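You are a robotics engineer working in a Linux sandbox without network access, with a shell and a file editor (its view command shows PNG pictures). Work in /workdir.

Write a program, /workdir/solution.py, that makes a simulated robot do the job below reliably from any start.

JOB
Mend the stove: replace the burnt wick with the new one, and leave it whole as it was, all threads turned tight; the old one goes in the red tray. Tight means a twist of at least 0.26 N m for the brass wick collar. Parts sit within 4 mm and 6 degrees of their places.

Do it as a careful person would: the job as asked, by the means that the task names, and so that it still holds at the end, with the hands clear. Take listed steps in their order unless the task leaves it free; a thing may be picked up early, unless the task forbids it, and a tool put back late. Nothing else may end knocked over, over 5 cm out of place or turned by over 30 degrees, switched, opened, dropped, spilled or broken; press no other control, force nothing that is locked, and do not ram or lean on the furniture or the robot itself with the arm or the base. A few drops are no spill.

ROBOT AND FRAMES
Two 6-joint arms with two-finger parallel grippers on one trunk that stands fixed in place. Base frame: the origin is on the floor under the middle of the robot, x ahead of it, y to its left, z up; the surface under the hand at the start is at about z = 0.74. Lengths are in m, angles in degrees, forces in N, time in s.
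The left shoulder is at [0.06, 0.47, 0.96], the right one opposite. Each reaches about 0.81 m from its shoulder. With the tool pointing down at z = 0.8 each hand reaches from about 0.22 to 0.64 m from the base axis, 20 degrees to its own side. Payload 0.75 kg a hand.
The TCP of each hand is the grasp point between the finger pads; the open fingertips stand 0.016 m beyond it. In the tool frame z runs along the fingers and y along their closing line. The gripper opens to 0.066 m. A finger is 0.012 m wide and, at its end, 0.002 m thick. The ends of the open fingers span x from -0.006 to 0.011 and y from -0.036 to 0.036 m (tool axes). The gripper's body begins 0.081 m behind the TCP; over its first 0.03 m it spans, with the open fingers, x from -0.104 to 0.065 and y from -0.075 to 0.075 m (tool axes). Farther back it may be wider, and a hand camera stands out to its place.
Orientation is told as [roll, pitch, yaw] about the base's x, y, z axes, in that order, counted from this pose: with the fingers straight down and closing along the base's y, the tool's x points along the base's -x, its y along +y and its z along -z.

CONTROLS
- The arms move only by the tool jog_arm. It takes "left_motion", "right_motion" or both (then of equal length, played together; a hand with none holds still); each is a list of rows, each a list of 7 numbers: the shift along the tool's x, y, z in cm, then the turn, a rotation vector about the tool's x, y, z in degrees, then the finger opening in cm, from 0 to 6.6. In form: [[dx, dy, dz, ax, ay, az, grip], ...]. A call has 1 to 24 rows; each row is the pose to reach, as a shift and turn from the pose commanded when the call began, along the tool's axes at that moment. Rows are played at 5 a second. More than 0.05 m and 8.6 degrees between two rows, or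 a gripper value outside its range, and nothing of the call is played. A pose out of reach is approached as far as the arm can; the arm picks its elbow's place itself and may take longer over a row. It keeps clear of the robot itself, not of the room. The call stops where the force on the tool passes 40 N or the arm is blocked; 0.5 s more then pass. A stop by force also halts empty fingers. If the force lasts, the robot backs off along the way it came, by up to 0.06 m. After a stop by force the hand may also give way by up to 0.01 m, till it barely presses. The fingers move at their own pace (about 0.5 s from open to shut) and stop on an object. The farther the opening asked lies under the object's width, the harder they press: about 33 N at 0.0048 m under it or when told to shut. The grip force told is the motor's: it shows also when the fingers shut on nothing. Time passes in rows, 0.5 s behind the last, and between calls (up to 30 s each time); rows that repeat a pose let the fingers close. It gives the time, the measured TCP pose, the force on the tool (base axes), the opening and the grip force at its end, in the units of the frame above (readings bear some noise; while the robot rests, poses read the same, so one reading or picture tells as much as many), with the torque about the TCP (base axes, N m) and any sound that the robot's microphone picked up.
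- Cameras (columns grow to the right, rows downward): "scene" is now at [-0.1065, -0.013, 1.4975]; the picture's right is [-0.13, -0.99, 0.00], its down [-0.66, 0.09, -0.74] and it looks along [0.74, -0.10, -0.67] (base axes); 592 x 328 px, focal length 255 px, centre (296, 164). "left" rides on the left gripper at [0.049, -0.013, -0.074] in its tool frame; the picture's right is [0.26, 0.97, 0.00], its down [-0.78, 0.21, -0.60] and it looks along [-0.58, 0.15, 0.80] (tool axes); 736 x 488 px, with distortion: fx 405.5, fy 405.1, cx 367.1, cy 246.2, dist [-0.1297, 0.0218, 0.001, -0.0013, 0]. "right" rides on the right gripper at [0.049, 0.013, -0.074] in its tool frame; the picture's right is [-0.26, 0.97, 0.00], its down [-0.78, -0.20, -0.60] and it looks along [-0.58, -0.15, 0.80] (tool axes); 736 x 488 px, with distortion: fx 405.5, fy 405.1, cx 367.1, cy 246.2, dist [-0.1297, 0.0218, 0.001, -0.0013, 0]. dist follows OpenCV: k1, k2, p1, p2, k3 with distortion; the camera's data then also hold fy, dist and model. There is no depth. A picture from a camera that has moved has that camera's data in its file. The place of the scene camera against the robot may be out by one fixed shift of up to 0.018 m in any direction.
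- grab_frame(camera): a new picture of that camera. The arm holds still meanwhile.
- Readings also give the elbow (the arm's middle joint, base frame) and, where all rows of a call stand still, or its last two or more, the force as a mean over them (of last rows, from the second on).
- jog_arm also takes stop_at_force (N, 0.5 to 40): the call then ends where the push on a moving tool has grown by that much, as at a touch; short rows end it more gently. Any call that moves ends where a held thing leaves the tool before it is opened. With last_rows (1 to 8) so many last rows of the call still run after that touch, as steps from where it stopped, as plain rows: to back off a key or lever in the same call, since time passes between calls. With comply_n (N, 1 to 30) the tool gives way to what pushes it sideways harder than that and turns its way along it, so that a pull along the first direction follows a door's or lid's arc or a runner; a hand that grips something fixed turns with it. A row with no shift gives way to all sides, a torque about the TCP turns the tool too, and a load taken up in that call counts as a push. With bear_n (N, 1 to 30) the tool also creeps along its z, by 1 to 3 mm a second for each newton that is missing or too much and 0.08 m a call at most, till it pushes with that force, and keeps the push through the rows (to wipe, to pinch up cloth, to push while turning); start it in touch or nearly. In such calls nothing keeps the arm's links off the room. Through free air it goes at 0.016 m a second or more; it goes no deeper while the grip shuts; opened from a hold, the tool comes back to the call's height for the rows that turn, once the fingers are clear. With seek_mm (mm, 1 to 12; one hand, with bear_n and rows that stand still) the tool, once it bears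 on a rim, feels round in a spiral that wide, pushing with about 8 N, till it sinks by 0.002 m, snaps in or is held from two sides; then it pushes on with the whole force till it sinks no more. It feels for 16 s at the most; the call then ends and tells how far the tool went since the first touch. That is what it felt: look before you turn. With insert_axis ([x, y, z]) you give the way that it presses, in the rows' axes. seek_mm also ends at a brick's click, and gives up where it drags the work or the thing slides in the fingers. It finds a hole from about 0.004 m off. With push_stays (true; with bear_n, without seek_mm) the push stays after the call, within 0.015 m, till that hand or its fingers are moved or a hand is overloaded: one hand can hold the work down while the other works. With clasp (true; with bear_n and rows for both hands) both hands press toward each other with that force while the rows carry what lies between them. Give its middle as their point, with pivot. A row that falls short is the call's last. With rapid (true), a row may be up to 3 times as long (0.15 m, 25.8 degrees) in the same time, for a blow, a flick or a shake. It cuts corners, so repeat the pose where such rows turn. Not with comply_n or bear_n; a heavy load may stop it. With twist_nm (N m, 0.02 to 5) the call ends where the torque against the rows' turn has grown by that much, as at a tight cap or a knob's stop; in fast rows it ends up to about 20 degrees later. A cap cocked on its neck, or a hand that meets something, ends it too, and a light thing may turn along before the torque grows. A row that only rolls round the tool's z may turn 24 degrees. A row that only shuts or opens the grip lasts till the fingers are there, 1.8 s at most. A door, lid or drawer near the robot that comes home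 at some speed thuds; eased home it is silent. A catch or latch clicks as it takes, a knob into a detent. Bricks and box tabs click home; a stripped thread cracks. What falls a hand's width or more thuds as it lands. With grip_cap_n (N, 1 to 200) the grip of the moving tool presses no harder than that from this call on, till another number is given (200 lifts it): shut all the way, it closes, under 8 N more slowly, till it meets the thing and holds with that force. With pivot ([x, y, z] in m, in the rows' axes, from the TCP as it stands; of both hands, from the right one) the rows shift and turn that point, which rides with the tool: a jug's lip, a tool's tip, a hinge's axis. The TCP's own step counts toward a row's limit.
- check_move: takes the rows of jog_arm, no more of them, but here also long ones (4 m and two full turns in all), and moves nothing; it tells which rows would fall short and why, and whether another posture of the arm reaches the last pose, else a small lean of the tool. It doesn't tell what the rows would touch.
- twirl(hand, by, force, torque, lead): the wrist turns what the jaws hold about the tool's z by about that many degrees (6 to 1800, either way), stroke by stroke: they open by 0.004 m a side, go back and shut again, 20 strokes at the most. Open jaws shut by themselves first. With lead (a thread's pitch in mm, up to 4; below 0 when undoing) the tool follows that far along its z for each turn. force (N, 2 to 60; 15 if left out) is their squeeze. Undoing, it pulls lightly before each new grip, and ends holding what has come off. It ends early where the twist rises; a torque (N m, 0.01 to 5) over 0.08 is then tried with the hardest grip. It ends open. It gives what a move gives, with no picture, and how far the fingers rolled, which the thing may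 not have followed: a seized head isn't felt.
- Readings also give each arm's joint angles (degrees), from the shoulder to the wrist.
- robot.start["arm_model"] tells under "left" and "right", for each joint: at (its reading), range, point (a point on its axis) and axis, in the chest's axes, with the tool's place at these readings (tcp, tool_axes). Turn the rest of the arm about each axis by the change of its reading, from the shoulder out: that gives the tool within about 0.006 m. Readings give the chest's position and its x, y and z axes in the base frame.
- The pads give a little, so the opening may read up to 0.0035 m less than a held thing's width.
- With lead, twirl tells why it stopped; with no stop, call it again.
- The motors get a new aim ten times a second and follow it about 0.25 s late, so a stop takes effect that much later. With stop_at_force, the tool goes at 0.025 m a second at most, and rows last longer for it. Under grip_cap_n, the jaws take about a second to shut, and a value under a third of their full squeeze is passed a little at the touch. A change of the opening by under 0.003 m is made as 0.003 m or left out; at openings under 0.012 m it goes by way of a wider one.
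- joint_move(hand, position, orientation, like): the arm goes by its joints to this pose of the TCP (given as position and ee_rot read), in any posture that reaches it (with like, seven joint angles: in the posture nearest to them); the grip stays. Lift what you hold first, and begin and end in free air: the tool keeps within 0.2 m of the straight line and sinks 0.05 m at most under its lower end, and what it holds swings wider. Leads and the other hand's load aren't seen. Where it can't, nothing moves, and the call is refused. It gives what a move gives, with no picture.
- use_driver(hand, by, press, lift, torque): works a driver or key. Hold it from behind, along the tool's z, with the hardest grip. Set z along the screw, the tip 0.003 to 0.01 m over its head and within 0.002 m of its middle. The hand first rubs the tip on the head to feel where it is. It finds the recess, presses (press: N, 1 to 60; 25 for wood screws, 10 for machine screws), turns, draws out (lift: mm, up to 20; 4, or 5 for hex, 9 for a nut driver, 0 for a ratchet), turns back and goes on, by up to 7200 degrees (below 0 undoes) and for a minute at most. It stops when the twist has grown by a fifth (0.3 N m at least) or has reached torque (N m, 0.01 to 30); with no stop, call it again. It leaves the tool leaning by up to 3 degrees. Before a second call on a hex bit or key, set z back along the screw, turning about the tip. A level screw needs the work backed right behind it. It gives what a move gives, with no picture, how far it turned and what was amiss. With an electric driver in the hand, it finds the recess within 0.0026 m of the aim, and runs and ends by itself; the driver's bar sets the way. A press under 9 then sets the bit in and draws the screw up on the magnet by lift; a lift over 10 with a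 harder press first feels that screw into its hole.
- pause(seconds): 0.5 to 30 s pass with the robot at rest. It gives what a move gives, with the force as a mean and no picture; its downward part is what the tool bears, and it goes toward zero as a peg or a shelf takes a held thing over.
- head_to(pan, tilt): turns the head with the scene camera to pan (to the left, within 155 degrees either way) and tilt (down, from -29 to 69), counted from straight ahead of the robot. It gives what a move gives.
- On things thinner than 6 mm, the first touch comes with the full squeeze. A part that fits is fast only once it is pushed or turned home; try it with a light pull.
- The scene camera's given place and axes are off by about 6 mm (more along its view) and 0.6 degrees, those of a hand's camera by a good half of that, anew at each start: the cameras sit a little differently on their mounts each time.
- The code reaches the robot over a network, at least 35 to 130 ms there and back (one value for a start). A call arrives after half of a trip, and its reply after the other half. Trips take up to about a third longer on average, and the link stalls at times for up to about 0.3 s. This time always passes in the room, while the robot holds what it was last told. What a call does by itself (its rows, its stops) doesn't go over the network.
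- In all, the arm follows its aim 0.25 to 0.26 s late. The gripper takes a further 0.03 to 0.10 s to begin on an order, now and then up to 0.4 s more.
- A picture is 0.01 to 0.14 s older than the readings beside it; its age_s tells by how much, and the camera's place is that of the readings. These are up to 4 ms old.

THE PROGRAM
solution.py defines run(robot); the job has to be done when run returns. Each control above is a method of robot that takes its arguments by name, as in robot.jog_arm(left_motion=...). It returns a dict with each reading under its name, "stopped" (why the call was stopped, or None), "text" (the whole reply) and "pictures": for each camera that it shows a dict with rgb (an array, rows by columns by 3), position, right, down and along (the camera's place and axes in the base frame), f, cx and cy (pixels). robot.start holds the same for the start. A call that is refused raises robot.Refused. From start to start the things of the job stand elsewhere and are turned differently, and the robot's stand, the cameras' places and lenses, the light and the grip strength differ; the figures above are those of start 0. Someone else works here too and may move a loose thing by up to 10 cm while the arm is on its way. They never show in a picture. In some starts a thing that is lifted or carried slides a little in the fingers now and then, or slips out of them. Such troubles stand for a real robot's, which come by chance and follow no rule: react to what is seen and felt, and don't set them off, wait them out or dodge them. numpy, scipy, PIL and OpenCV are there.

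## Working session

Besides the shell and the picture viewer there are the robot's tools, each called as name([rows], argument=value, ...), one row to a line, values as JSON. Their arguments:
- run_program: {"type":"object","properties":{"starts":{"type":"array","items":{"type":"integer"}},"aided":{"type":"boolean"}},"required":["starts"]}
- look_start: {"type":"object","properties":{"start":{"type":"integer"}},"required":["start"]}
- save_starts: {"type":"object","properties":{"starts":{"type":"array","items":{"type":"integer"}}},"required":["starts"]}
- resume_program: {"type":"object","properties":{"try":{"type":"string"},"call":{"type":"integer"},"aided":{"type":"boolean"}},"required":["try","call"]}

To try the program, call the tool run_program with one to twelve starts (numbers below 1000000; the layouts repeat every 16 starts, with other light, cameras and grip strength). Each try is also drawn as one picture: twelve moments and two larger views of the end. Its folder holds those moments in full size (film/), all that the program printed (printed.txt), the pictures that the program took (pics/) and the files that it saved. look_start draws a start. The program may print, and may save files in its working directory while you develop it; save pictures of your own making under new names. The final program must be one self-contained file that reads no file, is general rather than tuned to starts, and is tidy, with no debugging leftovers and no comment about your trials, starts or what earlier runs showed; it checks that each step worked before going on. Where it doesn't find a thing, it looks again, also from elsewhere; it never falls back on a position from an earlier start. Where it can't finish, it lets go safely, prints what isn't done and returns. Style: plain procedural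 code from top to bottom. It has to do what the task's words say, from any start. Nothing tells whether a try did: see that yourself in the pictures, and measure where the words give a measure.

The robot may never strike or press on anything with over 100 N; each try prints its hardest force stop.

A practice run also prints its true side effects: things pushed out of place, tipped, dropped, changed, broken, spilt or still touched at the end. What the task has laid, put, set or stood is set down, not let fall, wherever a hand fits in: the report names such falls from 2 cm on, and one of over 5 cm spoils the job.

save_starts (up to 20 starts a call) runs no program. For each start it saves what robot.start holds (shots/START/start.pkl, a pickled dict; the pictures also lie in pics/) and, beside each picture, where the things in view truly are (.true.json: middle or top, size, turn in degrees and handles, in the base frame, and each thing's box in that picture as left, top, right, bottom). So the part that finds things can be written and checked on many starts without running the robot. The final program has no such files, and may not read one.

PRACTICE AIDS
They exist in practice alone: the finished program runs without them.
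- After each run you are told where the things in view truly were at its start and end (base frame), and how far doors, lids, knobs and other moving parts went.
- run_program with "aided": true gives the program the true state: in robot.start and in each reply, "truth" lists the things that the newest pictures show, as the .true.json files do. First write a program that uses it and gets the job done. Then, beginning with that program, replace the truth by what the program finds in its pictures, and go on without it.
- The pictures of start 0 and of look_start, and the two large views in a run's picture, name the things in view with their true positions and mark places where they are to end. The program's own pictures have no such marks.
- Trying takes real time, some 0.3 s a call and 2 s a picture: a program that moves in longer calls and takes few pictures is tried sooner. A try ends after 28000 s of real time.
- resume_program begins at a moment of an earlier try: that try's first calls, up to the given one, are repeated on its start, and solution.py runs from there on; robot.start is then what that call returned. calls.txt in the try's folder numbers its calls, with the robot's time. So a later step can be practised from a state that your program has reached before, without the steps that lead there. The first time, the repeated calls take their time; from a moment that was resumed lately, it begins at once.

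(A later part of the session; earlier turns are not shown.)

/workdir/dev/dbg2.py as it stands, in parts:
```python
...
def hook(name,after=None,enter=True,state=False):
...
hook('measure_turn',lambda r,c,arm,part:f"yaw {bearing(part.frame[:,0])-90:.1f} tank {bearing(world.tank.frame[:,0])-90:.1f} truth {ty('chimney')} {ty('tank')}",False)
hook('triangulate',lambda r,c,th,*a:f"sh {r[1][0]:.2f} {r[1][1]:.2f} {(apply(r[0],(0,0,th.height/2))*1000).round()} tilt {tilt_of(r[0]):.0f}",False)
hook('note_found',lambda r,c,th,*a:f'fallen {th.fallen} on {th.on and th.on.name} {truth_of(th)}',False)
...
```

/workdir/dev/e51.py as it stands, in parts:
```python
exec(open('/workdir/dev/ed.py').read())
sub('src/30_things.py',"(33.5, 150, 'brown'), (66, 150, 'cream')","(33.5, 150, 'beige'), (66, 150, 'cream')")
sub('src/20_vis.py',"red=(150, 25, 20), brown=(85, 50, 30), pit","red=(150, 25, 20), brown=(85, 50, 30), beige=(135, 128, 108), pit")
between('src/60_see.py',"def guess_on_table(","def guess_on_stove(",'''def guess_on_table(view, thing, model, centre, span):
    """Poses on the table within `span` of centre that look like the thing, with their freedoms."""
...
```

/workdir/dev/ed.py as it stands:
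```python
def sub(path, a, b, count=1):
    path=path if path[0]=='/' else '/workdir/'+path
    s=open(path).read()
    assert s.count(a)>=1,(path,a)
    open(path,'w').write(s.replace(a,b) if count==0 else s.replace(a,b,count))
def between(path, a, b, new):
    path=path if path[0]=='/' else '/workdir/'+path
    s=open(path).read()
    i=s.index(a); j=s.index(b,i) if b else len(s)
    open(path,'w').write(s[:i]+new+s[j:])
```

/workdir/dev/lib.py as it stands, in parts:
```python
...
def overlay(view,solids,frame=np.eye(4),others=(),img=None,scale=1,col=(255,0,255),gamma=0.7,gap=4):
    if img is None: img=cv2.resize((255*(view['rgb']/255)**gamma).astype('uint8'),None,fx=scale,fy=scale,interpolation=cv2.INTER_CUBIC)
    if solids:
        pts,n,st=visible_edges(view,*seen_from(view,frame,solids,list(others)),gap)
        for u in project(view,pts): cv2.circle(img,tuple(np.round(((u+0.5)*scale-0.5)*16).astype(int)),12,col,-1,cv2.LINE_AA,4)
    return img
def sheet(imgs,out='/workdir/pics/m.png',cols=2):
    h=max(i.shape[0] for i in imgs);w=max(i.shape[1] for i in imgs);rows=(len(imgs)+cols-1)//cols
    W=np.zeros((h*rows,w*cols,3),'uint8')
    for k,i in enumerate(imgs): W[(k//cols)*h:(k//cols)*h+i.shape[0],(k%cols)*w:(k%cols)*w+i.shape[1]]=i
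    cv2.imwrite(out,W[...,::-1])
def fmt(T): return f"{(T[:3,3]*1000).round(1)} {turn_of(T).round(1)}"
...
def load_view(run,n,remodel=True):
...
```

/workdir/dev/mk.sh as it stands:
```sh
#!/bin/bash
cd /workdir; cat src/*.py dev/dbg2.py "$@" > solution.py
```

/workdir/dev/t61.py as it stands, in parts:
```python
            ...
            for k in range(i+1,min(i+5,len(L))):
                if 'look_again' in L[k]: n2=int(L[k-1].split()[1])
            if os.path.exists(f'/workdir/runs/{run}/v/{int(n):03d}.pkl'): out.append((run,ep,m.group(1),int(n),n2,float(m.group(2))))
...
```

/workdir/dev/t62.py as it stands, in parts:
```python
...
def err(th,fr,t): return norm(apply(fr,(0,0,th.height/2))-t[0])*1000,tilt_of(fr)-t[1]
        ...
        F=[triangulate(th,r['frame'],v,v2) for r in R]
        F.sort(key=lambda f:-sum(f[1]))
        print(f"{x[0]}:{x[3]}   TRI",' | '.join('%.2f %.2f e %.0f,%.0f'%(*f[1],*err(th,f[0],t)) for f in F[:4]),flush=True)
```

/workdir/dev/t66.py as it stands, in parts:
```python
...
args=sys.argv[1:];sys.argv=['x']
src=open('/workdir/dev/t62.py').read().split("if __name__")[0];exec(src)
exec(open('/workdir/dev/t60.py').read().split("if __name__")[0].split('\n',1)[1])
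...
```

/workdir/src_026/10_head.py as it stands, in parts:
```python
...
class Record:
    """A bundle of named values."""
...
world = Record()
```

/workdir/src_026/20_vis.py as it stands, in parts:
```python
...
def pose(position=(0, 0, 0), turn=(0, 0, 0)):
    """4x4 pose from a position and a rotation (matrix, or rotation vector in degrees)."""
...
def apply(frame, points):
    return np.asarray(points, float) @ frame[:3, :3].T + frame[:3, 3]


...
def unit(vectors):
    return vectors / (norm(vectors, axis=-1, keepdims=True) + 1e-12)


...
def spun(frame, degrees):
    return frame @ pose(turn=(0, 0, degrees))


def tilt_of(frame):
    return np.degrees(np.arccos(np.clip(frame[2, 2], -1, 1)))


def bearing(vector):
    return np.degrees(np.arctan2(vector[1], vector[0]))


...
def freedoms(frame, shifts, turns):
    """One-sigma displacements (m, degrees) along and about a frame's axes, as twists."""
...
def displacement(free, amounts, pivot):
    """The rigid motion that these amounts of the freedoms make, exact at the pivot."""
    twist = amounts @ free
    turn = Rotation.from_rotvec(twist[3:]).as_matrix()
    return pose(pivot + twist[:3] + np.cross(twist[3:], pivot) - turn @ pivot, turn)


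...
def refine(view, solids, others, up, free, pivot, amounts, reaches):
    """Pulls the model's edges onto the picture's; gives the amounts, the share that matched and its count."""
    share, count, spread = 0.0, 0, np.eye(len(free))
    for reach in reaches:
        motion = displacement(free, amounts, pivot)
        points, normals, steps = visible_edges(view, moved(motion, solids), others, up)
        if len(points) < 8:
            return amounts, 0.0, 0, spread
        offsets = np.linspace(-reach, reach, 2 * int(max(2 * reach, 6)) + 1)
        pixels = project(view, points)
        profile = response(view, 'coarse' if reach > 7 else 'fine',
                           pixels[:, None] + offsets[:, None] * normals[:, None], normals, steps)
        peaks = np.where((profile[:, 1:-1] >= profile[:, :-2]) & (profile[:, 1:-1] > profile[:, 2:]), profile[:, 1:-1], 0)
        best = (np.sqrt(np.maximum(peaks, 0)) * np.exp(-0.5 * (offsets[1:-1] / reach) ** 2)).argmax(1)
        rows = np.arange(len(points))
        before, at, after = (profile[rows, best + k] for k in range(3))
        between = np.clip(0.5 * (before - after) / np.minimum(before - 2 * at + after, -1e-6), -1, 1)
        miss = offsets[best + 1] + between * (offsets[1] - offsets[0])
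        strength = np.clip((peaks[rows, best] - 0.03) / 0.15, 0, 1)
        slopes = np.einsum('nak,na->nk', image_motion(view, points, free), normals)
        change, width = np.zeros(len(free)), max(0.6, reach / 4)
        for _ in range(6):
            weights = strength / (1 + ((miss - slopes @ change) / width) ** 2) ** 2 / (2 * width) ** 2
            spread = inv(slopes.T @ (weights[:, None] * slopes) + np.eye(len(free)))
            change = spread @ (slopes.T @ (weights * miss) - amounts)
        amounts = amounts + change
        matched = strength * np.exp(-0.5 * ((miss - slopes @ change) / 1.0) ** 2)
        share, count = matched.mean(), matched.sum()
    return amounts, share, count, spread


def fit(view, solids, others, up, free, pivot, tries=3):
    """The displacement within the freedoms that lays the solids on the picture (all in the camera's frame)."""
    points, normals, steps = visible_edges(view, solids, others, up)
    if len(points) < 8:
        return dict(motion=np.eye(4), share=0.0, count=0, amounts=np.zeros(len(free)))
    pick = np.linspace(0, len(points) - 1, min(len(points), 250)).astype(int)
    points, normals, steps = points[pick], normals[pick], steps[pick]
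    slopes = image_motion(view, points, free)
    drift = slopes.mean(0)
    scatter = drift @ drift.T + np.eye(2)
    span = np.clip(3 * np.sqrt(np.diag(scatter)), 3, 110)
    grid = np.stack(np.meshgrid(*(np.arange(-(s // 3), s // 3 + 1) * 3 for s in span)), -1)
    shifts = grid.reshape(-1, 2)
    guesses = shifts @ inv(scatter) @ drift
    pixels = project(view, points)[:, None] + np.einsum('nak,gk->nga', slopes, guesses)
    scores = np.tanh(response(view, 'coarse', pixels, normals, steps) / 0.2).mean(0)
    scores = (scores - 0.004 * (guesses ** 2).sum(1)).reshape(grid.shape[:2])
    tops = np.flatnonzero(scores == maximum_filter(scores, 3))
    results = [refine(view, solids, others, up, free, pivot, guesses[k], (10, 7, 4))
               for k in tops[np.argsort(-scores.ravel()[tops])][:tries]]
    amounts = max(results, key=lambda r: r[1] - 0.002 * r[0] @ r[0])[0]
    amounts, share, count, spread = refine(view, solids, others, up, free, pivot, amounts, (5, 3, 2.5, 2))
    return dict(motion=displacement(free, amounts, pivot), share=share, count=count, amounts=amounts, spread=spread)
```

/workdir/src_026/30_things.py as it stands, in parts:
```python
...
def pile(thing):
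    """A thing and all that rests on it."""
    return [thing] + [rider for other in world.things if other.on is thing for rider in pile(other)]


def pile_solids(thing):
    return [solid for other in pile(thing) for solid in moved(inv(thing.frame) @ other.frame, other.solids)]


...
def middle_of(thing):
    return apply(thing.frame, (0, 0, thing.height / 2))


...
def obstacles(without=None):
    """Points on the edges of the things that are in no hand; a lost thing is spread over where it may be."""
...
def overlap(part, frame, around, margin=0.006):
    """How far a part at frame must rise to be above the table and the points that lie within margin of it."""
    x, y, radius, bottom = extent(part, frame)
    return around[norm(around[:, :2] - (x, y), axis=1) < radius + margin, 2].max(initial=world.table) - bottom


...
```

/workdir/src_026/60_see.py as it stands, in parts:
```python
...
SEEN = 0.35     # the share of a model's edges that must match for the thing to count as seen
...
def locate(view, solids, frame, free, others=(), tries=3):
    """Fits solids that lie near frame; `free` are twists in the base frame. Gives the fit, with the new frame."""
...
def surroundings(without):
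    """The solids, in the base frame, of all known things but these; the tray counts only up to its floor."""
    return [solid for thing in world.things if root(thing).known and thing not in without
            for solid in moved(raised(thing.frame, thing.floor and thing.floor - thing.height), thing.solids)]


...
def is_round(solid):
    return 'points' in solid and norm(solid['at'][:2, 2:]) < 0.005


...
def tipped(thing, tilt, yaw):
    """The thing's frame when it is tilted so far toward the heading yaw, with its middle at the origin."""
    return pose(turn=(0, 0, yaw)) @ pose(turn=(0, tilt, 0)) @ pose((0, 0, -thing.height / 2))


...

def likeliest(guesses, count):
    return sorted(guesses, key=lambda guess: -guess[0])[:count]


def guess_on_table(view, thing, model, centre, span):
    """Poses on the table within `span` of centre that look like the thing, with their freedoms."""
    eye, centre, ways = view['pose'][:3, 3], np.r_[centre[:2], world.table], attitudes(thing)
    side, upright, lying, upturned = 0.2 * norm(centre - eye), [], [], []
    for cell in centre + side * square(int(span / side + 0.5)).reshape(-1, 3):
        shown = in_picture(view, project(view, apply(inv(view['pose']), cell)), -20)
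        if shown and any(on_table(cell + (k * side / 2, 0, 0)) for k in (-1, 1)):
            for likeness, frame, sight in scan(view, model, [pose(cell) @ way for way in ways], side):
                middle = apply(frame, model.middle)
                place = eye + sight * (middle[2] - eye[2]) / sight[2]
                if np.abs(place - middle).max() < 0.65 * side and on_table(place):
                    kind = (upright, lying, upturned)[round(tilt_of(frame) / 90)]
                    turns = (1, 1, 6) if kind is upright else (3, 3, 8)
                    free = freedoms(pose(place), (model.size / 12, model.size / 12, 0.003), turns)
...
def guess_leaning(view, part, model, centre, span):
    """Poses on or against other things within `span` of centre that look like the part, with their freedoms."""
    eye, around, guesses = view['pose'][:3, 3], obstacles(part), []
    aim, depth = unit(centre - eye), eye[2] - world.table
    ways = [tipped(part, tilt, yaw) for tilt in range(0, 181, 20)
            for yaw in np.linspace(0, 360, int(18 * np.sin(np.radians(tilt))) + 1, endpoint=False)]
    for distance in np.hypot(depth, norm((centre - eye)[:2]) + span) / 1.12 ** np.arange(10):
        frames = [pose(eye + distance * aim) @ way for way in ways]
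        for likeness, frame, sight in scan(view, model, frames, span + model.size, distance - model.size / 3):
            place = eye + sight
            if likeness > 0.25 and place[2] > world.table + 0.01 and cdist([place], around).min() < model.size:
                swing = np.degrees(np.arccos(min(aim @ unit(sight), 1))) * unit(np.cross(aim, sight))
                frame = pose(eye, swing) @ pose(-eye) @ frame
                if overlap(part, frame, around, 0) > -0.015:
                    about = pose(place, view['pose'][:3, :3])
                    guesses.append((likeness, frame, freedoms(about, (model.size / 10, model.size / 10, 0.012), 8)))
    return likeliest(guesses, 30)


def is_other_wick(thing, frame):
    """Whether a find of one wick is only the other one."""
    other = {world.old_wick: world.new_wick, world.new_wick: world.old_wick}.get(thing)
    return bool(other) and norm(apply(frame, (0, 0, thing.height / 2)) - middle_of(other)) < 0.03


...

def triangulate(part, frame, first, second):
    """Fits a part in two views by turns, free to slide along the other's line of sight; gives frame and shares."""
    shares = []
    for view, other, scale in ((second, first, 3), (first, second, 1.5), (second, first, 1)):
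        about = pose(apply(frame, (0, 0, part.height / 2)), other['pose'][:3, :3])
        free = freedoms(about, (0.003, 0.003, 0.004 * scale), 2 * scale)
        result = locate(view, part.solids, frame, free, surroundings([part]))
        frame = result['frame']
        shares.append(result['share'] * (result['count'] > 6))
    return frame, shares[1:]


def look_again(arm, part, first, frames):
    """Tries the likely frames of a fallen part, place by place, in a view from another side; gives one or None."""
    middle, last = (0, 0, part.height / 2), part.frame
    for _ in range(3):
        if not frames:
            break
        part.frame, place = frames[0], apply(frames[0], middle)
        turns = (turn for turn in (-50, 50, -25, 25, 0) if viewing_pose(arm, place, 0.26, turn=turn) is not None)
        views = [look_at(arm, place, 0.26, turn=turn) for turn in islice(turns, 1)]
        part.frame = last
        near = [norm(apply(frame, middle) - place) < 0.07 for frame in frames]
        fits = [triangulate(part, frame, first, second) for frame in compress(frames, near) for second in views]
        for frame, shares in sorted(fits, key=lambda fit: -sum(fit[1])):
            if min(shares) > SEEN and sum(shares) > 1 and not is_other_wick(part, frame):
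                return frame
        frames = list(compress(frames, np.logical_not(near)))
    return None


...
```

```bash
cd /workdir && grep -n "travel(\|stopped" runs/026_start101/dbg.txt | sed -e 's/  */ /g' | awk -F: '$1>310' | cut -c1-150; python - <<'E'
import cv2,glob,numpy as np
f=sorted(glob.glob('runs/026_start101/film/*'))
ims=[cv2.imread(x) for x in f[-4:]]
cv2.imwrite('pics/m.png',np.vstack([np.hstack(ims[:2]),np.hstack(ims[2:])]))
E
grep -l "guide" runs/*/pics/*.true.json 2>/dev/null | head -3; ls shots | head -3; python - <<'E'
import json,glob
for f in sorted(glob.glob('/workdir/shots/5/**/*.true.json',recursive=True)):
    d=json.load(open(f));print(f,[ (x['name']) for x in (d if isinstance(d,list) else d.get('things',d))])
E
```

```text
315: !! travel(left,.) the wick collar slipped out of the fingers
318: travel(left,.) -> calls 1 p=[265.1 326.2 944. ] err=[-1.7 -0.6 1.7] 0.7deg F=[0.2, 1.1, 0.5] Tz=-0.04 gap=66.1 q6=9.4
323: travel(left,.) -> calls 1 p=[ 357.3 497.2 1049.2] err=[-2.7 -2.7 -0.7] 0.6deg F=[-0.8, 0.1, -2.4] Tz=0.01 gap=66.1 q6=-3.0
329: travel(left,.) -> calls 1 p=[207.2 345.6 958.6] err=[-1.3 0.4 0.3] 0.7deg F=[0.4, -0.5, 0.5] Tz=-0.04 gap=66.1 q6=12.1
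335: travel(left,.) -> calls 1 p=[429. 314. 959.2] err=[-4.3 -0.7 0.9] 0.7deg F=[-1.1, -1.0, -0.9] Tz=0.03 gap=66.1 q6=7.2
339: travel(left,.) -> calls 1 p=[ 520.9 413.5 1003.2] err=[-2.9 -2.4 1. ] 0.6deg F=[-0.9, 0.0, -0.8] Tz=0.02 gap=66.1 q6=-55.0
342: travel(left,.) -> calls 1 p=[493.8 386.5 951.5] err=[-1.3 -0.7 2.9] 0.7deg F=[0.9, 0.1, 0.3] Tz=-0.04 gap=66.1 q6=-55.5
347: travel(left,.) -> calls 1 p=[230.4 202.9 961.3] err=[-2.2 -1.6 3. ] 0.9deg F=[1.0, -0.1, 0.9] Tz=-0.06 gap=66.1 q6=7.5
353: travel(left,.) -> calls 1 p=[210.9 447.7 961.3] err=[-0.1 0.8 3. ] 1.0deg F=[2.1, -0.6, 0.6] Tz=-0.01 gap=66.1 q6=16.9
359: travel(left,.) -> calls 1 p=[439.6 166.4 960.1] err=[-2.7 -0.9 1.8] 0.5deg F=[1.1, -1.9, -0.3] Tz=-0.01 gap=66.1 q6=6.1
365: travel(left,.) -> calls 1 p=[437.4 451.2 960.1] err=[-1.8 -1.1 1.9] 0.7deg F=[0.5, -0.1, -1.4] Tz=-0.04 gap=66.1 q6=8.0
371: travel(left,.) -> calls 1 p=[247.8 35.1 959. ] err=[-4.6 -1.3 0.7] 0.7deg F=[1.1, -3.1, 0.1] Tz=-0.02 gap=66.1 q6=5.7
377: travel(left,.) -> calls 2 p=[256.2 568.4 957.1] err=[-0.6 -1.7 -1.2] 0.8deg F=[1.0, -0.5, -0.2] Tz=0.04 gap=66.1 q6=13.7
383: travel(left,.) -> calls 2 p=[429. 25.8 935. ] err=[-5.5 -2.2 4.9] 0.8deg F=[3.1, -3.9, 1.2] Tz=0.0 gap=66.1 q6=5.5
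387: travel(left,.) -> calls 1 p=[484.5 152.6 914.4] err=[-3.8 -2.5 -1. ] 0.5deg F=[4.1, -3.4, 0.4] Tz=0.01 gap=66.1 q6=-54.4
392: travel(left,.) -> calls 1 p=[463.9 592.9 959.3] err=[ 1.9 -3.8 1.1] 0.9deg F=[1.7, -0.9, 0.4] Tz=0.09 gap=66.1 q6=8.0
398: travel(left,.) -> calls 1 p=[ 358. 499.5 1051.4] err=[-2. -0.4 1.5] 0.7deg F=[0.3, 0.4, 0.5] Tz=0.01 gap=66.1 q6=-3.5
399: travel(right,.) -> calls 1 p=[ 370. -240.1 839.4] err=[-3. 0.3 -1.9] 0.4deg F=[-0.7, 0.3, -0.4] Tz=0.03 gap=66.1 q6=3.0
402: travel(right,.) -> calls 1 p=[349.5 90.6 971.5] err=[-1.3 -1.6 0.2] 0.3deg F=[-3.1, -5.7, -1.3] Tz=-0.03 gap=66.1 q6=6.1
406: travel(right,.) -> calls 1 p=[420.2 160.9 865.7] err=[1.9 0.6 6.2] 0.5deg F=[-3.7, -6.9, 1.1] Tz=-0.01 gap=66.1 q6=7.6
410: travel(right,.) -> calls 1 p=[496.7 60. 880.9] err=[-0.8 0.3 -1.4] 0.3deg F=[-2.9, -3.5, -0.9] Tz=0.04 gap=66.1 q6=-48.9
414: travel(right,.) -> calls 1 p=[ 206.3 -313.7 964.1] err=[ 1.4 0.1 -0.6] 0.2deg F=[1.4, 1.5, 0.4] Tz=0.05 gap=66.1 q6=15.4
418: travel(right,.) -> calls 1 p=[ 246. -329.3 904.7] err=[ 1.9 -1.2 1.8] 0.4deg F=[0.6, 0.0, 0.9] Tz=0.02 gap=66.1 q6=78.5
424: travel(right,.) -> calls 1 p=[ 357.4 -498.5 1048.8] err=[-2.6 1.6 -1.1] 0.4deg F=[-3.1, 0.5, -2.4] Tz=-0.04 gap=66.1 q6=-3.8
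425: travel(left,.) -> calls 1 p=[298.8 736.3 957.2] err=[ 2.1 0. -1.1] 0.8deg F=[0.9, 0.3, 0.0] Tz=0.04 gap=66.1 q6=9.2
431: travel(left,.) -> calls 1 p=[ 359.2 500.4 1051.4] err=[-0.8 0.5 1.5] 0.7deg F=[1.5, 1.3, 1.2] Tz=0.03 gap=66.1 q6=-3.3
432: travel(right,.) -> calls 1 p=[ 426.7 -278.7 961.2] err=[-0.8 -1.1 -3.5] 0.5deg F=[-2.4, -1.6, -1.4] Tz=-0.01 gap=66.1 q6=9.1
438: travel(right,.) -> calls 1 p=[ 360.9 -498.9 1048.8] err=[ 0.9 1.2 -1.1] 0.3deg F=[1.2, -0.6, -0.5] Tz=0.03 gap=66.1 q6=-3.7
439: travel(left,.) -> calls 1 p=[491. 755.2 961. ] err=[ 1.2 -2.6 2.7] 1.0deg F=[0.7, -0.1, 1.1] Tz=-0.01 gap=66.1 q6=6.9
443: travel(left,.) -> calls 1 p=[ 333.4 741.5 1006.6] err=[2.7 0.6 0.1] 0.6deg F=[1.7, 3.1, 0.3] Tz=-0.04 gap=66.1 q6=-55.5
453:travel(left,.) -> calls 1 p=[ 359.9 499.7 1053.1] err=[-0.1 -0.2 3.2] 0.8deg F=[0.6, -1.4, 0.7] Tz=0.01 gap=66.1 q6=-3.8
0
1
10
/workdir/shots/5/pics/000_left.true.json ['new wick', 'flame spreader', 'burner cone', 'stove chimney', 'stove top plate', 'iron pan rest', 'stove scrap', 'red tray', 'paraffin stove tank']
/workdir/shots/5/pics/000_right.true.json ['new wick', 'flame spreader', 'burner cone', 'stove chimney', 'stove top plate', 'iron pan rest', 'stove scrap', 'red tray', 'paraffin stove tank']
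/workdir/shots/5/pics/000_scene.true.json ['new wick', 'flame spreader', 'burner cone', 'stove chimney', 'stove top plate', 'iron pan rest', 'stove scrap', 'red tray', 'paraffin stove tank']
```

View /workdir/pics/m.png

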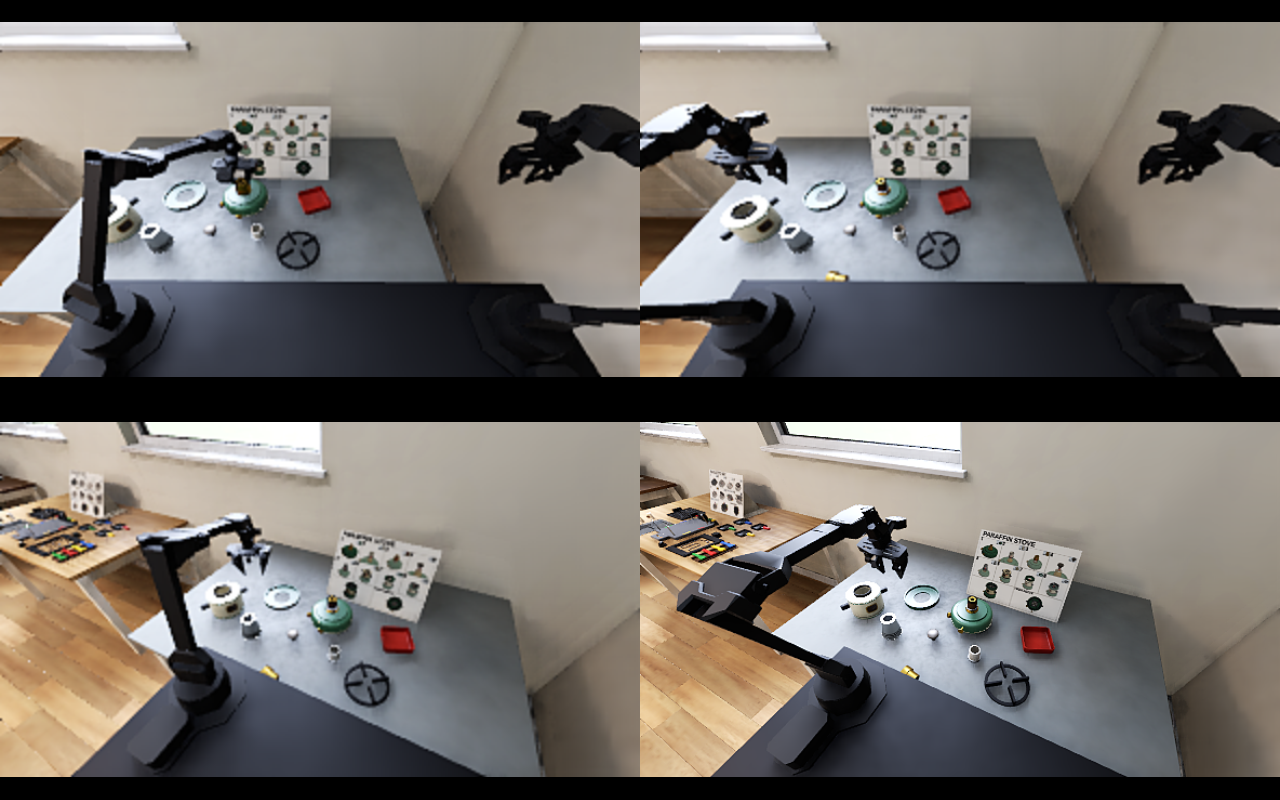

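```bash
cd /workdir && export OMP_NUM_THREADS=1 OPENBLAS_NUM_THREADS=1 && cat > dev/t72.py <<'E'
exec(open('/workdir/dev/lib.py').read())
run='026_start105'
for n in (86,87,91):
    v=load_view(run,n);part=world.rest
    t=[x for k,x in v['truth'].items() if 'pan rest' in k];print(n,t, fmt(part.frame))
v=load_view(run,86);part=world.rest
tc=np.array([0.559,0.319,0.814])
solids=pile_solids(part);top=part.height
model = Record(solids=[solid for solid in solids if is_round(solid)] or solids, others=surroundings(pile(part)),
                   middle=np.array([0, 0, top / 2]), size=np.hypot(part.radius, top / 2))
for ms in (model.solids,solids):
    model.solids=ms
    t0=time.time();G=guess_leaning(v,part,model,middle_of(part),0.16);print(time.time()-t0)
    for li,f,_ in G[:12]: print(round(li,2),(apply(f,model.middle)*1000).round(),round(tilt_of(f)),round(bearing(f[:,2])))
best=[]
for tilt in (70,80,90,100):
  for yaw in range(60,130,10):
    for sp in (0,22,45,67):
        f=spun(pose(tc)@tipped(part,tilt,yaw),sp)
        r=locate(v,solids,f,freedoms(pose(tc),0.004,4),model.others,1);best.append((r['share'],r['count'],tilt,yaw,sp,r['frame']))
best.sort(key=lambda x:-x[0])
for b in best[:5]: print(b[:5],(apply(b[5],model.middle)*1000).round(),tilt_of(b[5]),bearing(b[5][:,2]), overlap(part,b[5],obstacles(part),0))
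sheet([overlay(v,solids,best[0][5],model.others,scale=1.5)],cols=1)
E
python dev/t72.py
```

```text
86 [{'name': 'iron pan rest', 'centre': [0.557, 0.32, 0.814], 'size': [0.149, 0.149, 0.028], 'yaw': -50.0, 'tilt': 69, 'foot_top_z': [0.715, 0.912]}] [570.1 277.3 912.9] [-0.6 -0.6 10.8]
87 [{'name': 'iron pan rest', 'centre': [0.557, 0.32, 0.814], 'size': [0.149, 0.149, 0.028], 'yaw': -50.0, 'tilt': 69, 'foot_top_z': [0.715, 0.912]}] [550.6 199.  914.6] [ 124.9 -128.    -2.9]
91 [{'name': 'iron pan rest', 'centre': [0.557, 0.32, 0.814], 'size': [0.149, 0.149, 0.028], 'yaw': -50.0, 'tilt': 69, 'foot_top_z': [0.715, 0.912]}] [493.1 245.9 893.3] [179.9  -5.2   0.3]
3.2082769870758057
0.52 [525. 217. 907.] 152 58
0.52 [512. 192. 949.] 156 -178
0.52 [537. 205. 917.] 101 -30
0.51 [524. 212. 908.] 76 150
0.51 [525. 217. 907.] 119 -59
0.51 [528. 211. 866.] 136 -82
0.5 [550. 204. 925.] 11 70
0.5 [515. 218. 902.] 136 -81
0.5 [528. 211. 866.] 143 -54
0.5 [494. 199. 938.] 95 152
0.5 [527. 206. 911.] 73 169
0.5 [522. 207. 864.] 134 12
3.1198854446411133
0.5 [552. 323. 820.] 76 81
0.46 [533. 314. 900.] 76 82
0.45 [571. 326. 776.] 76 81
0.44 [571. 315. 775.] 103 -100
0.44 [576. 320. 778.] 80 61
0.43 [541. 318. 862.] 76 81
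0.42 [546. 313. 864.] 104 -99
0.41 [557. 317. 822.] 104 -99
0.41 [557. 311. 821.] 81 61
0.4 [561. 311. 770.] 98 -120
0.39 [547. 307. 816.] 98 -120
0.39 [533. 314. 900.] 104 -98
(np.float64(0.6666377541753539), np.float64(113.99505596398551), 70, 80, 22) [560. 321. 809.] 68.61256958629014 75.84574096260896 0.17727339024381006
(np.float64(0.5296861588549301), np.float64(96.40288091159728), 70, 70, 22) [559. 320. 814.] 69.04573072273803 75.9474820766483 0.17250796476021368
(np.float64(0.4982325590215581), np.float64(72.24372105812593), 70, 70, 45) [559. 320. 813.] 69.0783102298975 75.31298223776115 0.17406970960055612
(np.float64(0.3966119033826924), np.float64(70.20030689873656), 80, 70, 22) [558. 321. 812.] 73.93073355124692 74.44243712121208 0.17571772960470355
(np.float64(0.38856192336716344), np.float64(60.615660045277494), 70, 80, 0) [559. 321. 813.] 71.57186979028776 77.49441218461983 0.17393098475988833
```

View /workdir/pics/m.png

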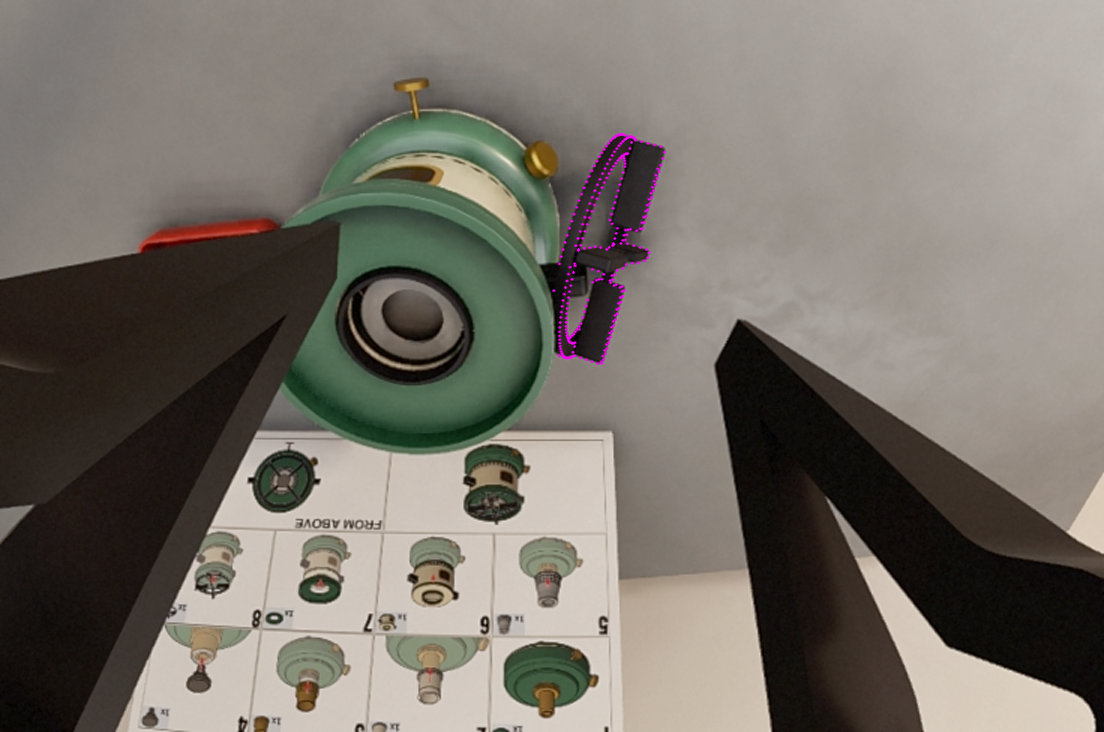

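```bash
cd /workdir && cat > dev/e1.py <<'E'
exec(open('/workdir/dev/ed.py').read())
f='src/20_vis.py'
sub(f,'''    """Pulls the model's edges onto the picture's; gives the amounts, the share that matched and its count."""
    share, count, spread = 0.0, 0, np.eye(len(free))
    for reach in reaches:''','''    """Pulls the model's edges onto the picture's; gives the amounts, and how well each edge point matches."""
    for reach in reaches:''')
sub(f,"            return amounts, 0.0, 0, spread\n","            return amounts, np.zeros(1)\n")
sub(f,'''            spread = inv(slopes.T @ (weights[:, None] * slopes) + np.eye(len(free)))
            change = spread @ (slopes.T @ (weights * miss) - amounts)
        amounts = amounts + change
        matched = strength * np.exp(-0.5 * ((miss - slopes @ change) / 1.0) ** 2)
        share, count = matched.mean(), matched.sum()
    return amounts, share, count, spread
''','''            change = np.linalg.solve(slopes.T @ (weights[:, None] * slopes) + np.eye(len(free)),
                                     slopes.T @ (weights * miss) - amounts)
        amounts = amounts + change
    return amounts, strength * np.exp(-0.5 * (miss - slopes @ change) ** 2)


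def evidence(matches):
    """How much these matches of edge points speak for a pose, beyond what any clutter would give."""
    return np.sum(matches - 0.2)
''')
sub(f,'''    if len(points) < 8:
        return dict(motion=np.eye(4), share=0.0, count=0, amounts=np.zeros(len(free)))
    pick = np.linspace(0, len(points) - 1, min(len(points), 250)).astype(int)
''','''    count = len(points)
    if count < 8:
        return dict(motion=np.eye(4), share=0.0, count=0, evidence=0.0)
    pick = np.linspace(0, count - 1, min(count, 250)).astype(int)
''')
between(f,"    amounts = max(results, key=lambda r: r[1]","",'''    amounts = max(results, key=lambda r: evidence(r[1]) / max(count, len(r[1])) - 0.002 * r[0] @ r[0])[0]
    amounts, matches = refine(view, solids, others, up, free, pivot, amounts, (5, 3, 2.5, 2))
    return dict(motion=displacement(free, amounts, pivot), share=matches.mean(), count=matches.sum(),
                evidence=evidence(matches))

''')
f='src/60_see.py'
between(f,"def triangulate(","def look_again",'''def triangulate(part, frame, first, second):
    """Fits a part in two views by turns, free to slide along the other's line of sight; gives the last two fits."""
    fits = [dict(frame=frame)]
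    for view, other, scale in ((second, first, 3), (first, second, 1.5), (second, first, 1)):
        about = pose(apply(fits[-1]['frame'], (0, 0, part.height / 2)), other['pose'][:3, :3])
        free = freedoms(about, (0.003, 0.003, 0.004 * scale), 2 * scale)
        fits.append(locate(view, part.solids, fits[-1]['frame'], free, surroundings([part])))
    return fits[-2:]


''')
sub(f,'''        fits = [triangulate(part, frame, first, second) for frame in compress(frames, near) for second in views]
        for frame, shares in sorted(fits, key=lambda fit: -sum(fit[1])):
            if min(shares) > SEEN and sum(shares) > 1 and not is_other_wick(part, frame):
                return frame
''','''        pairs = [triangulate(part, frame, first, second) for frame in compress(frames, near) for second in views]
        for pair in sorted(pairs, key=lambda pair: -sum(result['evidence'] for result in pair)):
            shares = [result['share'] * (result['count'] > 6) for result in pair]
            if min(shares) > SEEN and sum(shares) > 1 and not is_other_wick(part, pair[1]['frame']):
                return pair[1]['frame']
''')
sub(f,'''def likeliest(guesses, count):
    return sorted(guesses, key=lambda guess: -guess[0])[:count]
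''','''def likeliest(guesses, count):
    return sorted(guesses, key=lambda guess: -guess[0])[:count]


def scattered(guesses, eye, model):
    """The likeliest guesses along each of the few likeliest lines of sight."""
    chosen = []
    for count in (16, 10, 6, 4)[:len(guesses)]:
        sights = np.array([unit(apply(guess[1], model.middle) - eye) for guess in guesses])
        best = max(range(len(guesses)), key=lambda k: guesses[k][0])
        near = norm(sights - sights[best], axis=1) < model.size / norm(guesses[best][1][:3, 3] - eye)
        chosen += likeliest(compress(guesses, near), count)
        guesses = list(compress(guesses, ~near))
        if not guesses:
            break
    return chosen
''')
sub(f,"    return likeliest(guesses, 30)\n","    return scattered(guesses, eye, model)\n")
sub('dev/dbg2.py','''hook('triangulate',lambda r,c,th,*a:f"sh {r[1][0]:.2f} {r[1][1]:.2f} {(apply(r[0],(0,0,th.height/2))*1000).round()} tilt {tilt_of(r[0]):.0f}",False)''','''hook('triangulate',lambda r,c,th,*a:f"sh {r[0]['share']:.2f} {r[1]['share']:.2f} ev {r[0]['evidence']+r[1]['evidence']:.0f} {(apply(r[1]['frame'],(0,0,th.height/2))*1000).round()} tilt {tilt_of(r[1]['frame']):.0f}",False)''')
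sub('dev/t62.py','''        F.sort(key=lambda f:-sum(f[1]))
        print(f"{x[0]}:{x[3]}   TRI",' | '.join('%.2f %.2f e %.0f,%.0f'%(*f[1],*err(th,f[0],t)) for f in F[:4]),flush=True)''','''        F.sort(key=lambda f:-f[0]['evidence']-f[1]['evidence'])
        print(f"{x[0]}:{x[3]}   TRI",' | '.join('%.2f %.2f ev %.0f e %.0f,%.0f'%(f[0]['share'],f[1]['share'],f[0]['evidence']+f[1]['evidence'],*err(th,f[1]['frame'],t)) for f in F[:3]),flush=True)''')
sub('dev/t61.py',"if 'look_again' in L[k]: n2=int(L[k-1].split()[1])","if n2 is None and ('look_again' in L[k] or 'triangulate' in L[k]) and L[k-1].split()[0]=='look': n2=int(L[k-1].split()[1])")
E
python dev/e1.py; grep -n "'amounts'\|'spread'" src/*.py; export OMP_NUM_THREADS=1 OPENBLAS_NUM_THREADS=1; python dev/t61.py | tail -50 | cut -c1-160
```

```text
025_start36 chimney [(15, 16)] 1 [([0.543, 0.272, 0.853], 8)]
025_start36 flame spreader [(25, 26), (28, 29), (30, None), (32, None)] 7 [([0.435, 0.409, 0.755], 63)]
025_start36 wick collar [(47, 48)] 1 [([0.407, 0.283, 0.765], 0)]
025_start36 pan rest [(91, 92)] 1 [([0.544, 0.299, 0.913], 0)]
025_start36 pan rest [(96, 97), (100, 101), (102, 103), (104, 105)] 15 [([0.545, 0.299, 0.913], 0)]
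025_start37 pan rest [(9, 10)] 1 [([0.362, 0.246, 0.754], 0)]
025_start37 top plate [(12, 13)] 1 [([0.56, 0.475, 0.75], 0)]
025_start37 flame spreader [(52, 53)] 1 [([0.458, 0.359, 0.755], 63)]
025_start37 chimney [(62, None)] 1 [([0.389, 0.788, 0.794], 0)]
025_start37 top plate [(69, 70)] 1 [([0.601, 0.5, 0.75], 180)]
025_start38 chimney [(15, 16)] 1 [([0.543, 0.205, 0.854], 3)]
025_start38 burner cone [(22, 23)] 1 [([0.448, 0.366, 0.781], 0)]
025_start38 wick collar [(33, 34)] 1 [([0.55, 0.2, 0.835], 0)]
025_start38 top plate [(75, 76)] 1 [([0.616, 0.683, 0.75], 0)]
025_start39 burnt wick [(33, 34)] 1 [([0.55, 0.25, 0.838], 0)]
025_start39 new wick [(40, 41)] 1 [([0.463, 0.085, 0.763], 0)]
026_start100 top plate [(13, 14)] 1 [([0.652, 0.559, 0.769], 13)]
026_start100 top plate [(16, 17)] 1 [([0.713, 0.574, 0.766], 11)]
026_start100 burner cone [(69, 70), (73, 74), (76, 77), (79, 80)] 19 []
026_start100 burner cone [(112, 113), (116, 117), (119, 120), (122, 123)] 19 [([0.208, 0.549, 0.774], 98)]
026_start101 burner cone [(19, 20)] 1 [([0.551, 0.299, 0.844], 0)]
026_start101 wick collar [(33, None), (36, None), (37, 38), (40, None)] 15 [([0.202, 0.374, 0.768], 100)]
026_start102 top plate [(12, 13)] 1 [([0.549, 0.2, 0.902], 0)]
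026_start102 wick collar [(43, 44)] 1 [([0.362, 0.189, 0.765], 0)]
026_start103 pan rest [(9, 10)] 1 [([0.549, 0.252, 0.919], 5)]
026_start103 burner cone [(22, 23), (25, 26), (28, 29), (30, 31)] 16 [([0.454, 0.515, 0.774], 98)]
026_start103 burner cone [(55, 56), (58, 59)] 2 [([0.454, 0.515, 0.774], 98)]
026_start104 pan rest [(9, 10)] 1 [([0.547, 0.301, 0.913], 0)]
026_start105 burner cone [(19, 20)] 1 [([0.551, 0.199, 0.844], 0)]
026_start105 new wick [(40, 41)] 1 [([0.479, 0.089, 0.762], 95)]
026_start105 top plate [(76, 77)] 1 [([0.616, 0.68, 0.75], 0)]
026_start105 top plate [(79, 80)] 1 [([0.662, 0.44, 0.769], 14)]
026_start105 pan rest [(86, 87), (90, 91), (93, 94), (95, None)] 15 [([0.557, 0.32, 0.814], 69)]
026_start29 pan rest [(9, 10)] 1 [([0.548, 0.251, 0.92], 5)]
026_start29 pan rest [(70, 71)] 1 [([0.585, 0.527, 0.754], 0)]
026_start32 top plate [(12, 13)] 1 [([0.612, 0.25, 0.816], 60)]
026_start32 chimney [(70, 71)] 1 [([0.53, 0.427, 0.809], 14)]
026_start33 wick collar [(30, 31)] 1 [([0.538, 0.249, 0.862], 36)]
026_start33 new wick [(40, 41)] 1 [([0.557, 0.135, 0.762], 95)]
026_start34 pan rest [(9, 10)] 1 [([0.55, 0.251, 0.913], 0)]
026_start34 top plate [(15, 16)] 1 [([0.548, 0.251, 0.902], 0)]
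026_start34 chimney [(64, 65)] 1 [([0.545, 0.248, 0.85], 0)]
026_start34 top plate [(68, 69)] 1 [([0.655, 0.549, 0.769], 13)]
026_start35 top plate [(12, 13)] 1 [([0.549, 0.199, 0.902], 0)]
026_start35 burnt wick [(36, 37)] 1 [([0.55, 0.005, 0.766], 95)]
026_start35 burner cone [(56, 57)] 1 [([0.456, 0.377, 0.781], 0)]
026_start35 top plate [(68, 69)] 1 [([0.613, 0.667, 0.75], 0)]
026_start36 chimney [(15, 16)] 1 [([0.533, 0.317, 0.853], 7)]
026_start36 flame spreader [(25, 26)] 1 [([0.415, 0.391, 0.755], 63)]
026_start36 wick collar [(36, 37)] 1 [([0.367, 0.254, 0.765], 180)]
```

```bash
cd /workdir && export OMP_NUM_THREADS=1 OPENBLAS_NUM_THREADS=1; (timeout 1500 python dev/t62.py 0 > dev/o0.txt 2>&1 &) ; timeout 1500 python dev/t62.py 1 > dev/o1.txt 2>&1; sleep 20; cat dev/o0.txt dev/o1.txt | wc -l
```

```text
Still running in the background as job /tmp/bash_jobs.1000/7968074cdf0f (pid 10131).
```

```bash
cd /workdir && pgrep -f t62 ; cat dev/o0.txt dev/o1.txt | sort -s -k1,1 > dev/o.txt; python - <<'E'
import re
L=open('/workdir/dev/o.txt').read().split('\n');ok=0
for i,l in enumerate(L):
    if 'TRI' in l:
        rows=re.findall(r'([\d.]+) ([\d.]+) ev (-?\d+) e (\d+),(-?\d+)',l)
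        acc=[r for r in rows if min(float(r[0]),float(r[1]))>0.35 and float(r[0])+float(r[1])>1]
        if acc and int(acc[0][3])<=7 and abs(int(acc[0][4]))<=5: ok+=1
        else: print(L[i-1][:170]);print('    ',l[:170])
    elif 'rank None' in l and 'TRI' not in L[i+1]: print(l[:150])
    elif 'Error' in l: print(l)
print('ok',ok)
E
```

```text
022_start3:30 ner cone tilt 180 d 1 rank 0 6s  0.67/0.60/72 7,-1 | 0.38/0.54/39 48,-79
     022_start3:30   TRI 0.67 0.61 ev 104 e 8,-1 | 0.25 0.13 ev -5 e 55,-73
024_start19:69 pan rest tilt 0 d 7 rank 0 7s  0.83/0.48/212 8,0 | 0.38/0.51/81 7,174
     024_start19:69   TRI 0.83 0.83 ev 388 e 8,0 | 0.61 0.60 ev 197 e 25,180
025_start33:45 new wick tilt 95 d 3 rank 0 5s  0.51/0.63/32 6,-1 | 0.43/0.64/31 31,-9
     025_start33:45   TRI 0.58 0.69 ev 47 e 9,-5 | 0.51 0.70 ev 39 e 1,1 | 0.45 0.43 ev 25 e 7,6
025_start34:72 chimney tilt 170 d 18 rank None 17s  
025_start34:78 chimney tilt 170 d 18 rank None 15s  
     025_start34:78   TRI 
025_start36:25 spreader tilt 63 d 5 rank 0 8s  0.65/0.48/40 3,-2 | 0.48/0.46/15 8,1
     025_start36:25   TRI 0.65 0.00 ev 27 e 3,-2 | 0.48 0.00 ev 9 e 8,0 | 0.42 0.00 ev 6 e 5,1
025_start36:34 spreader tilt 63 d 14 rank None 8s  0.55/0.32/8 16,1 | 0.44/0.30/13 99,61
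     025_start36:34   TRI 0.55 0.70 ev 9 e 19,1 | 0.37 0.10 ev 4 e 98,67 | 0.40 0.00 ev 3 e 12,116
026_start100:127 ner cone tilt 98 d 18 rank None 8s  0.37/0.47/29 258,68
     026_start100:127   TRI 0.21 0.10 ev -9 e 267,67
026_start100:133 ner cone tilt 98 d 14 rank None 7s  0.48/0.38/15 326,-44 | 0.38/0.36/12 216,35
     026_start100:133   TRI 0.36 0.00 ev 3 e 252,27 | 0.47 0.03 ev 1 e 324,-43 | 0.45 0.06 ev -2 e 217,30
026_start100:90 ner cone tilt 98 d 15 rank None 7s  0.40/0.40/19 332,-54 | 0.40/0.37/29 327,33
     026_start100:90   TRI 0.37 0.00 ev 4 e 186,15 | 0.28 0.19 ev 3 e 342,-55 | 0.40 0.05 ev 2 e 327,34
026_start101:36 k collar tilt 100 d 17 rank None 8s  
026_start103:22 ner cone tilt 98 d 14 rank 0 7s  0.36/0.44/9 10,-0
     026_start103:22   TRI 0.45 0.30 ev 18 e 8,0
026_start103:25 ner cone tilt 98 d 7 rank None 6s  0.44/0.41/27 36,0
     026_start103:25   TRI 0.44 0.10 ev 2 e 29,0
026_start103:28 ner cone tilt 98 d 6 rank None 6s  0.46/0.42/29 33,0 | 0.37/0.49/15 21,-0
     026_start103:28   TRI 0.34 0.26 ev 11 e 15,-3 | 0.37 0.12 ev 0 e 28,1
026_start103:30 ner cone tilt 98 d 15 rank None 8s  0.36/0.42/16 149,-67
     026_start103:30   TRI 0.23 0.11 ev -5 e 147,-63
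026_start103:32 ner cone tilt 98 d 12 rank None 7s  0.37/0.65/13 286,-96
     026_start103:32   TRI 0.23 0.22 ev 1 e 286,-94
026_start103:36 ner cone tilt 98 d 17 rank None 8s  0.37/0.64/48 174,29 | 0.37/0.61/49 174,28
     026_start103:36   TRI 0.38 0.06 ev 8 e 173,29 | 0.37 0.05 ev 7 e 174,29
026_start103:38 ner cone tilt 98 d 16 rank None 8s  
026_start105:86 pan rest tilt 69 d 4 rank None 8s  
     026_start105:86   TRI 
026_start105:90 pan rest tilt 69 d 12 rank None 9s  0.39/0.52/63 159,111 | 0.38/0.48/50 108,-61
     026_start105:90   TRI 0.35 0.22 ev 15 e 116,-60 | 0.39 0.02 ev 5 e 156,111
026_start105:93 pan rest tilt 68 d 7 rank None 8s  
     026_start105:93   TRI 
026_start32:12 op plate tilt 60 d 2 rank None 6s  0.73/0.57/55 16,60 | 0.67/0.62/36 17,-0
     026_start32:12   TRI 0.71 0.49 ev 93 e 3,60 | 0.67 0.48 ev 89 e 3,60 | 0.67 0.58 ev 89 e 2,0
026_start35:56 ner cone tilt 0 d 0 rank 0 7s  0.74/0.63/61 6,1 | 0.36/0.40/26 56,15
     026_start35:56   TRI 0.88 0.80 ev 108 e 8,2 | 0.22 0.04 ev -11 e 47,18
026_start35:68 op plate tilt 0 d 6 rank 0 5s  0.79/0.64/121 11,0 | 0.56/0.64/86 10,180
     026_start35:68   TRI 0.79 0.77 ev 214 e 11,0 | 0.57 0.55 ev 134 e 11,180
ok 77
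```

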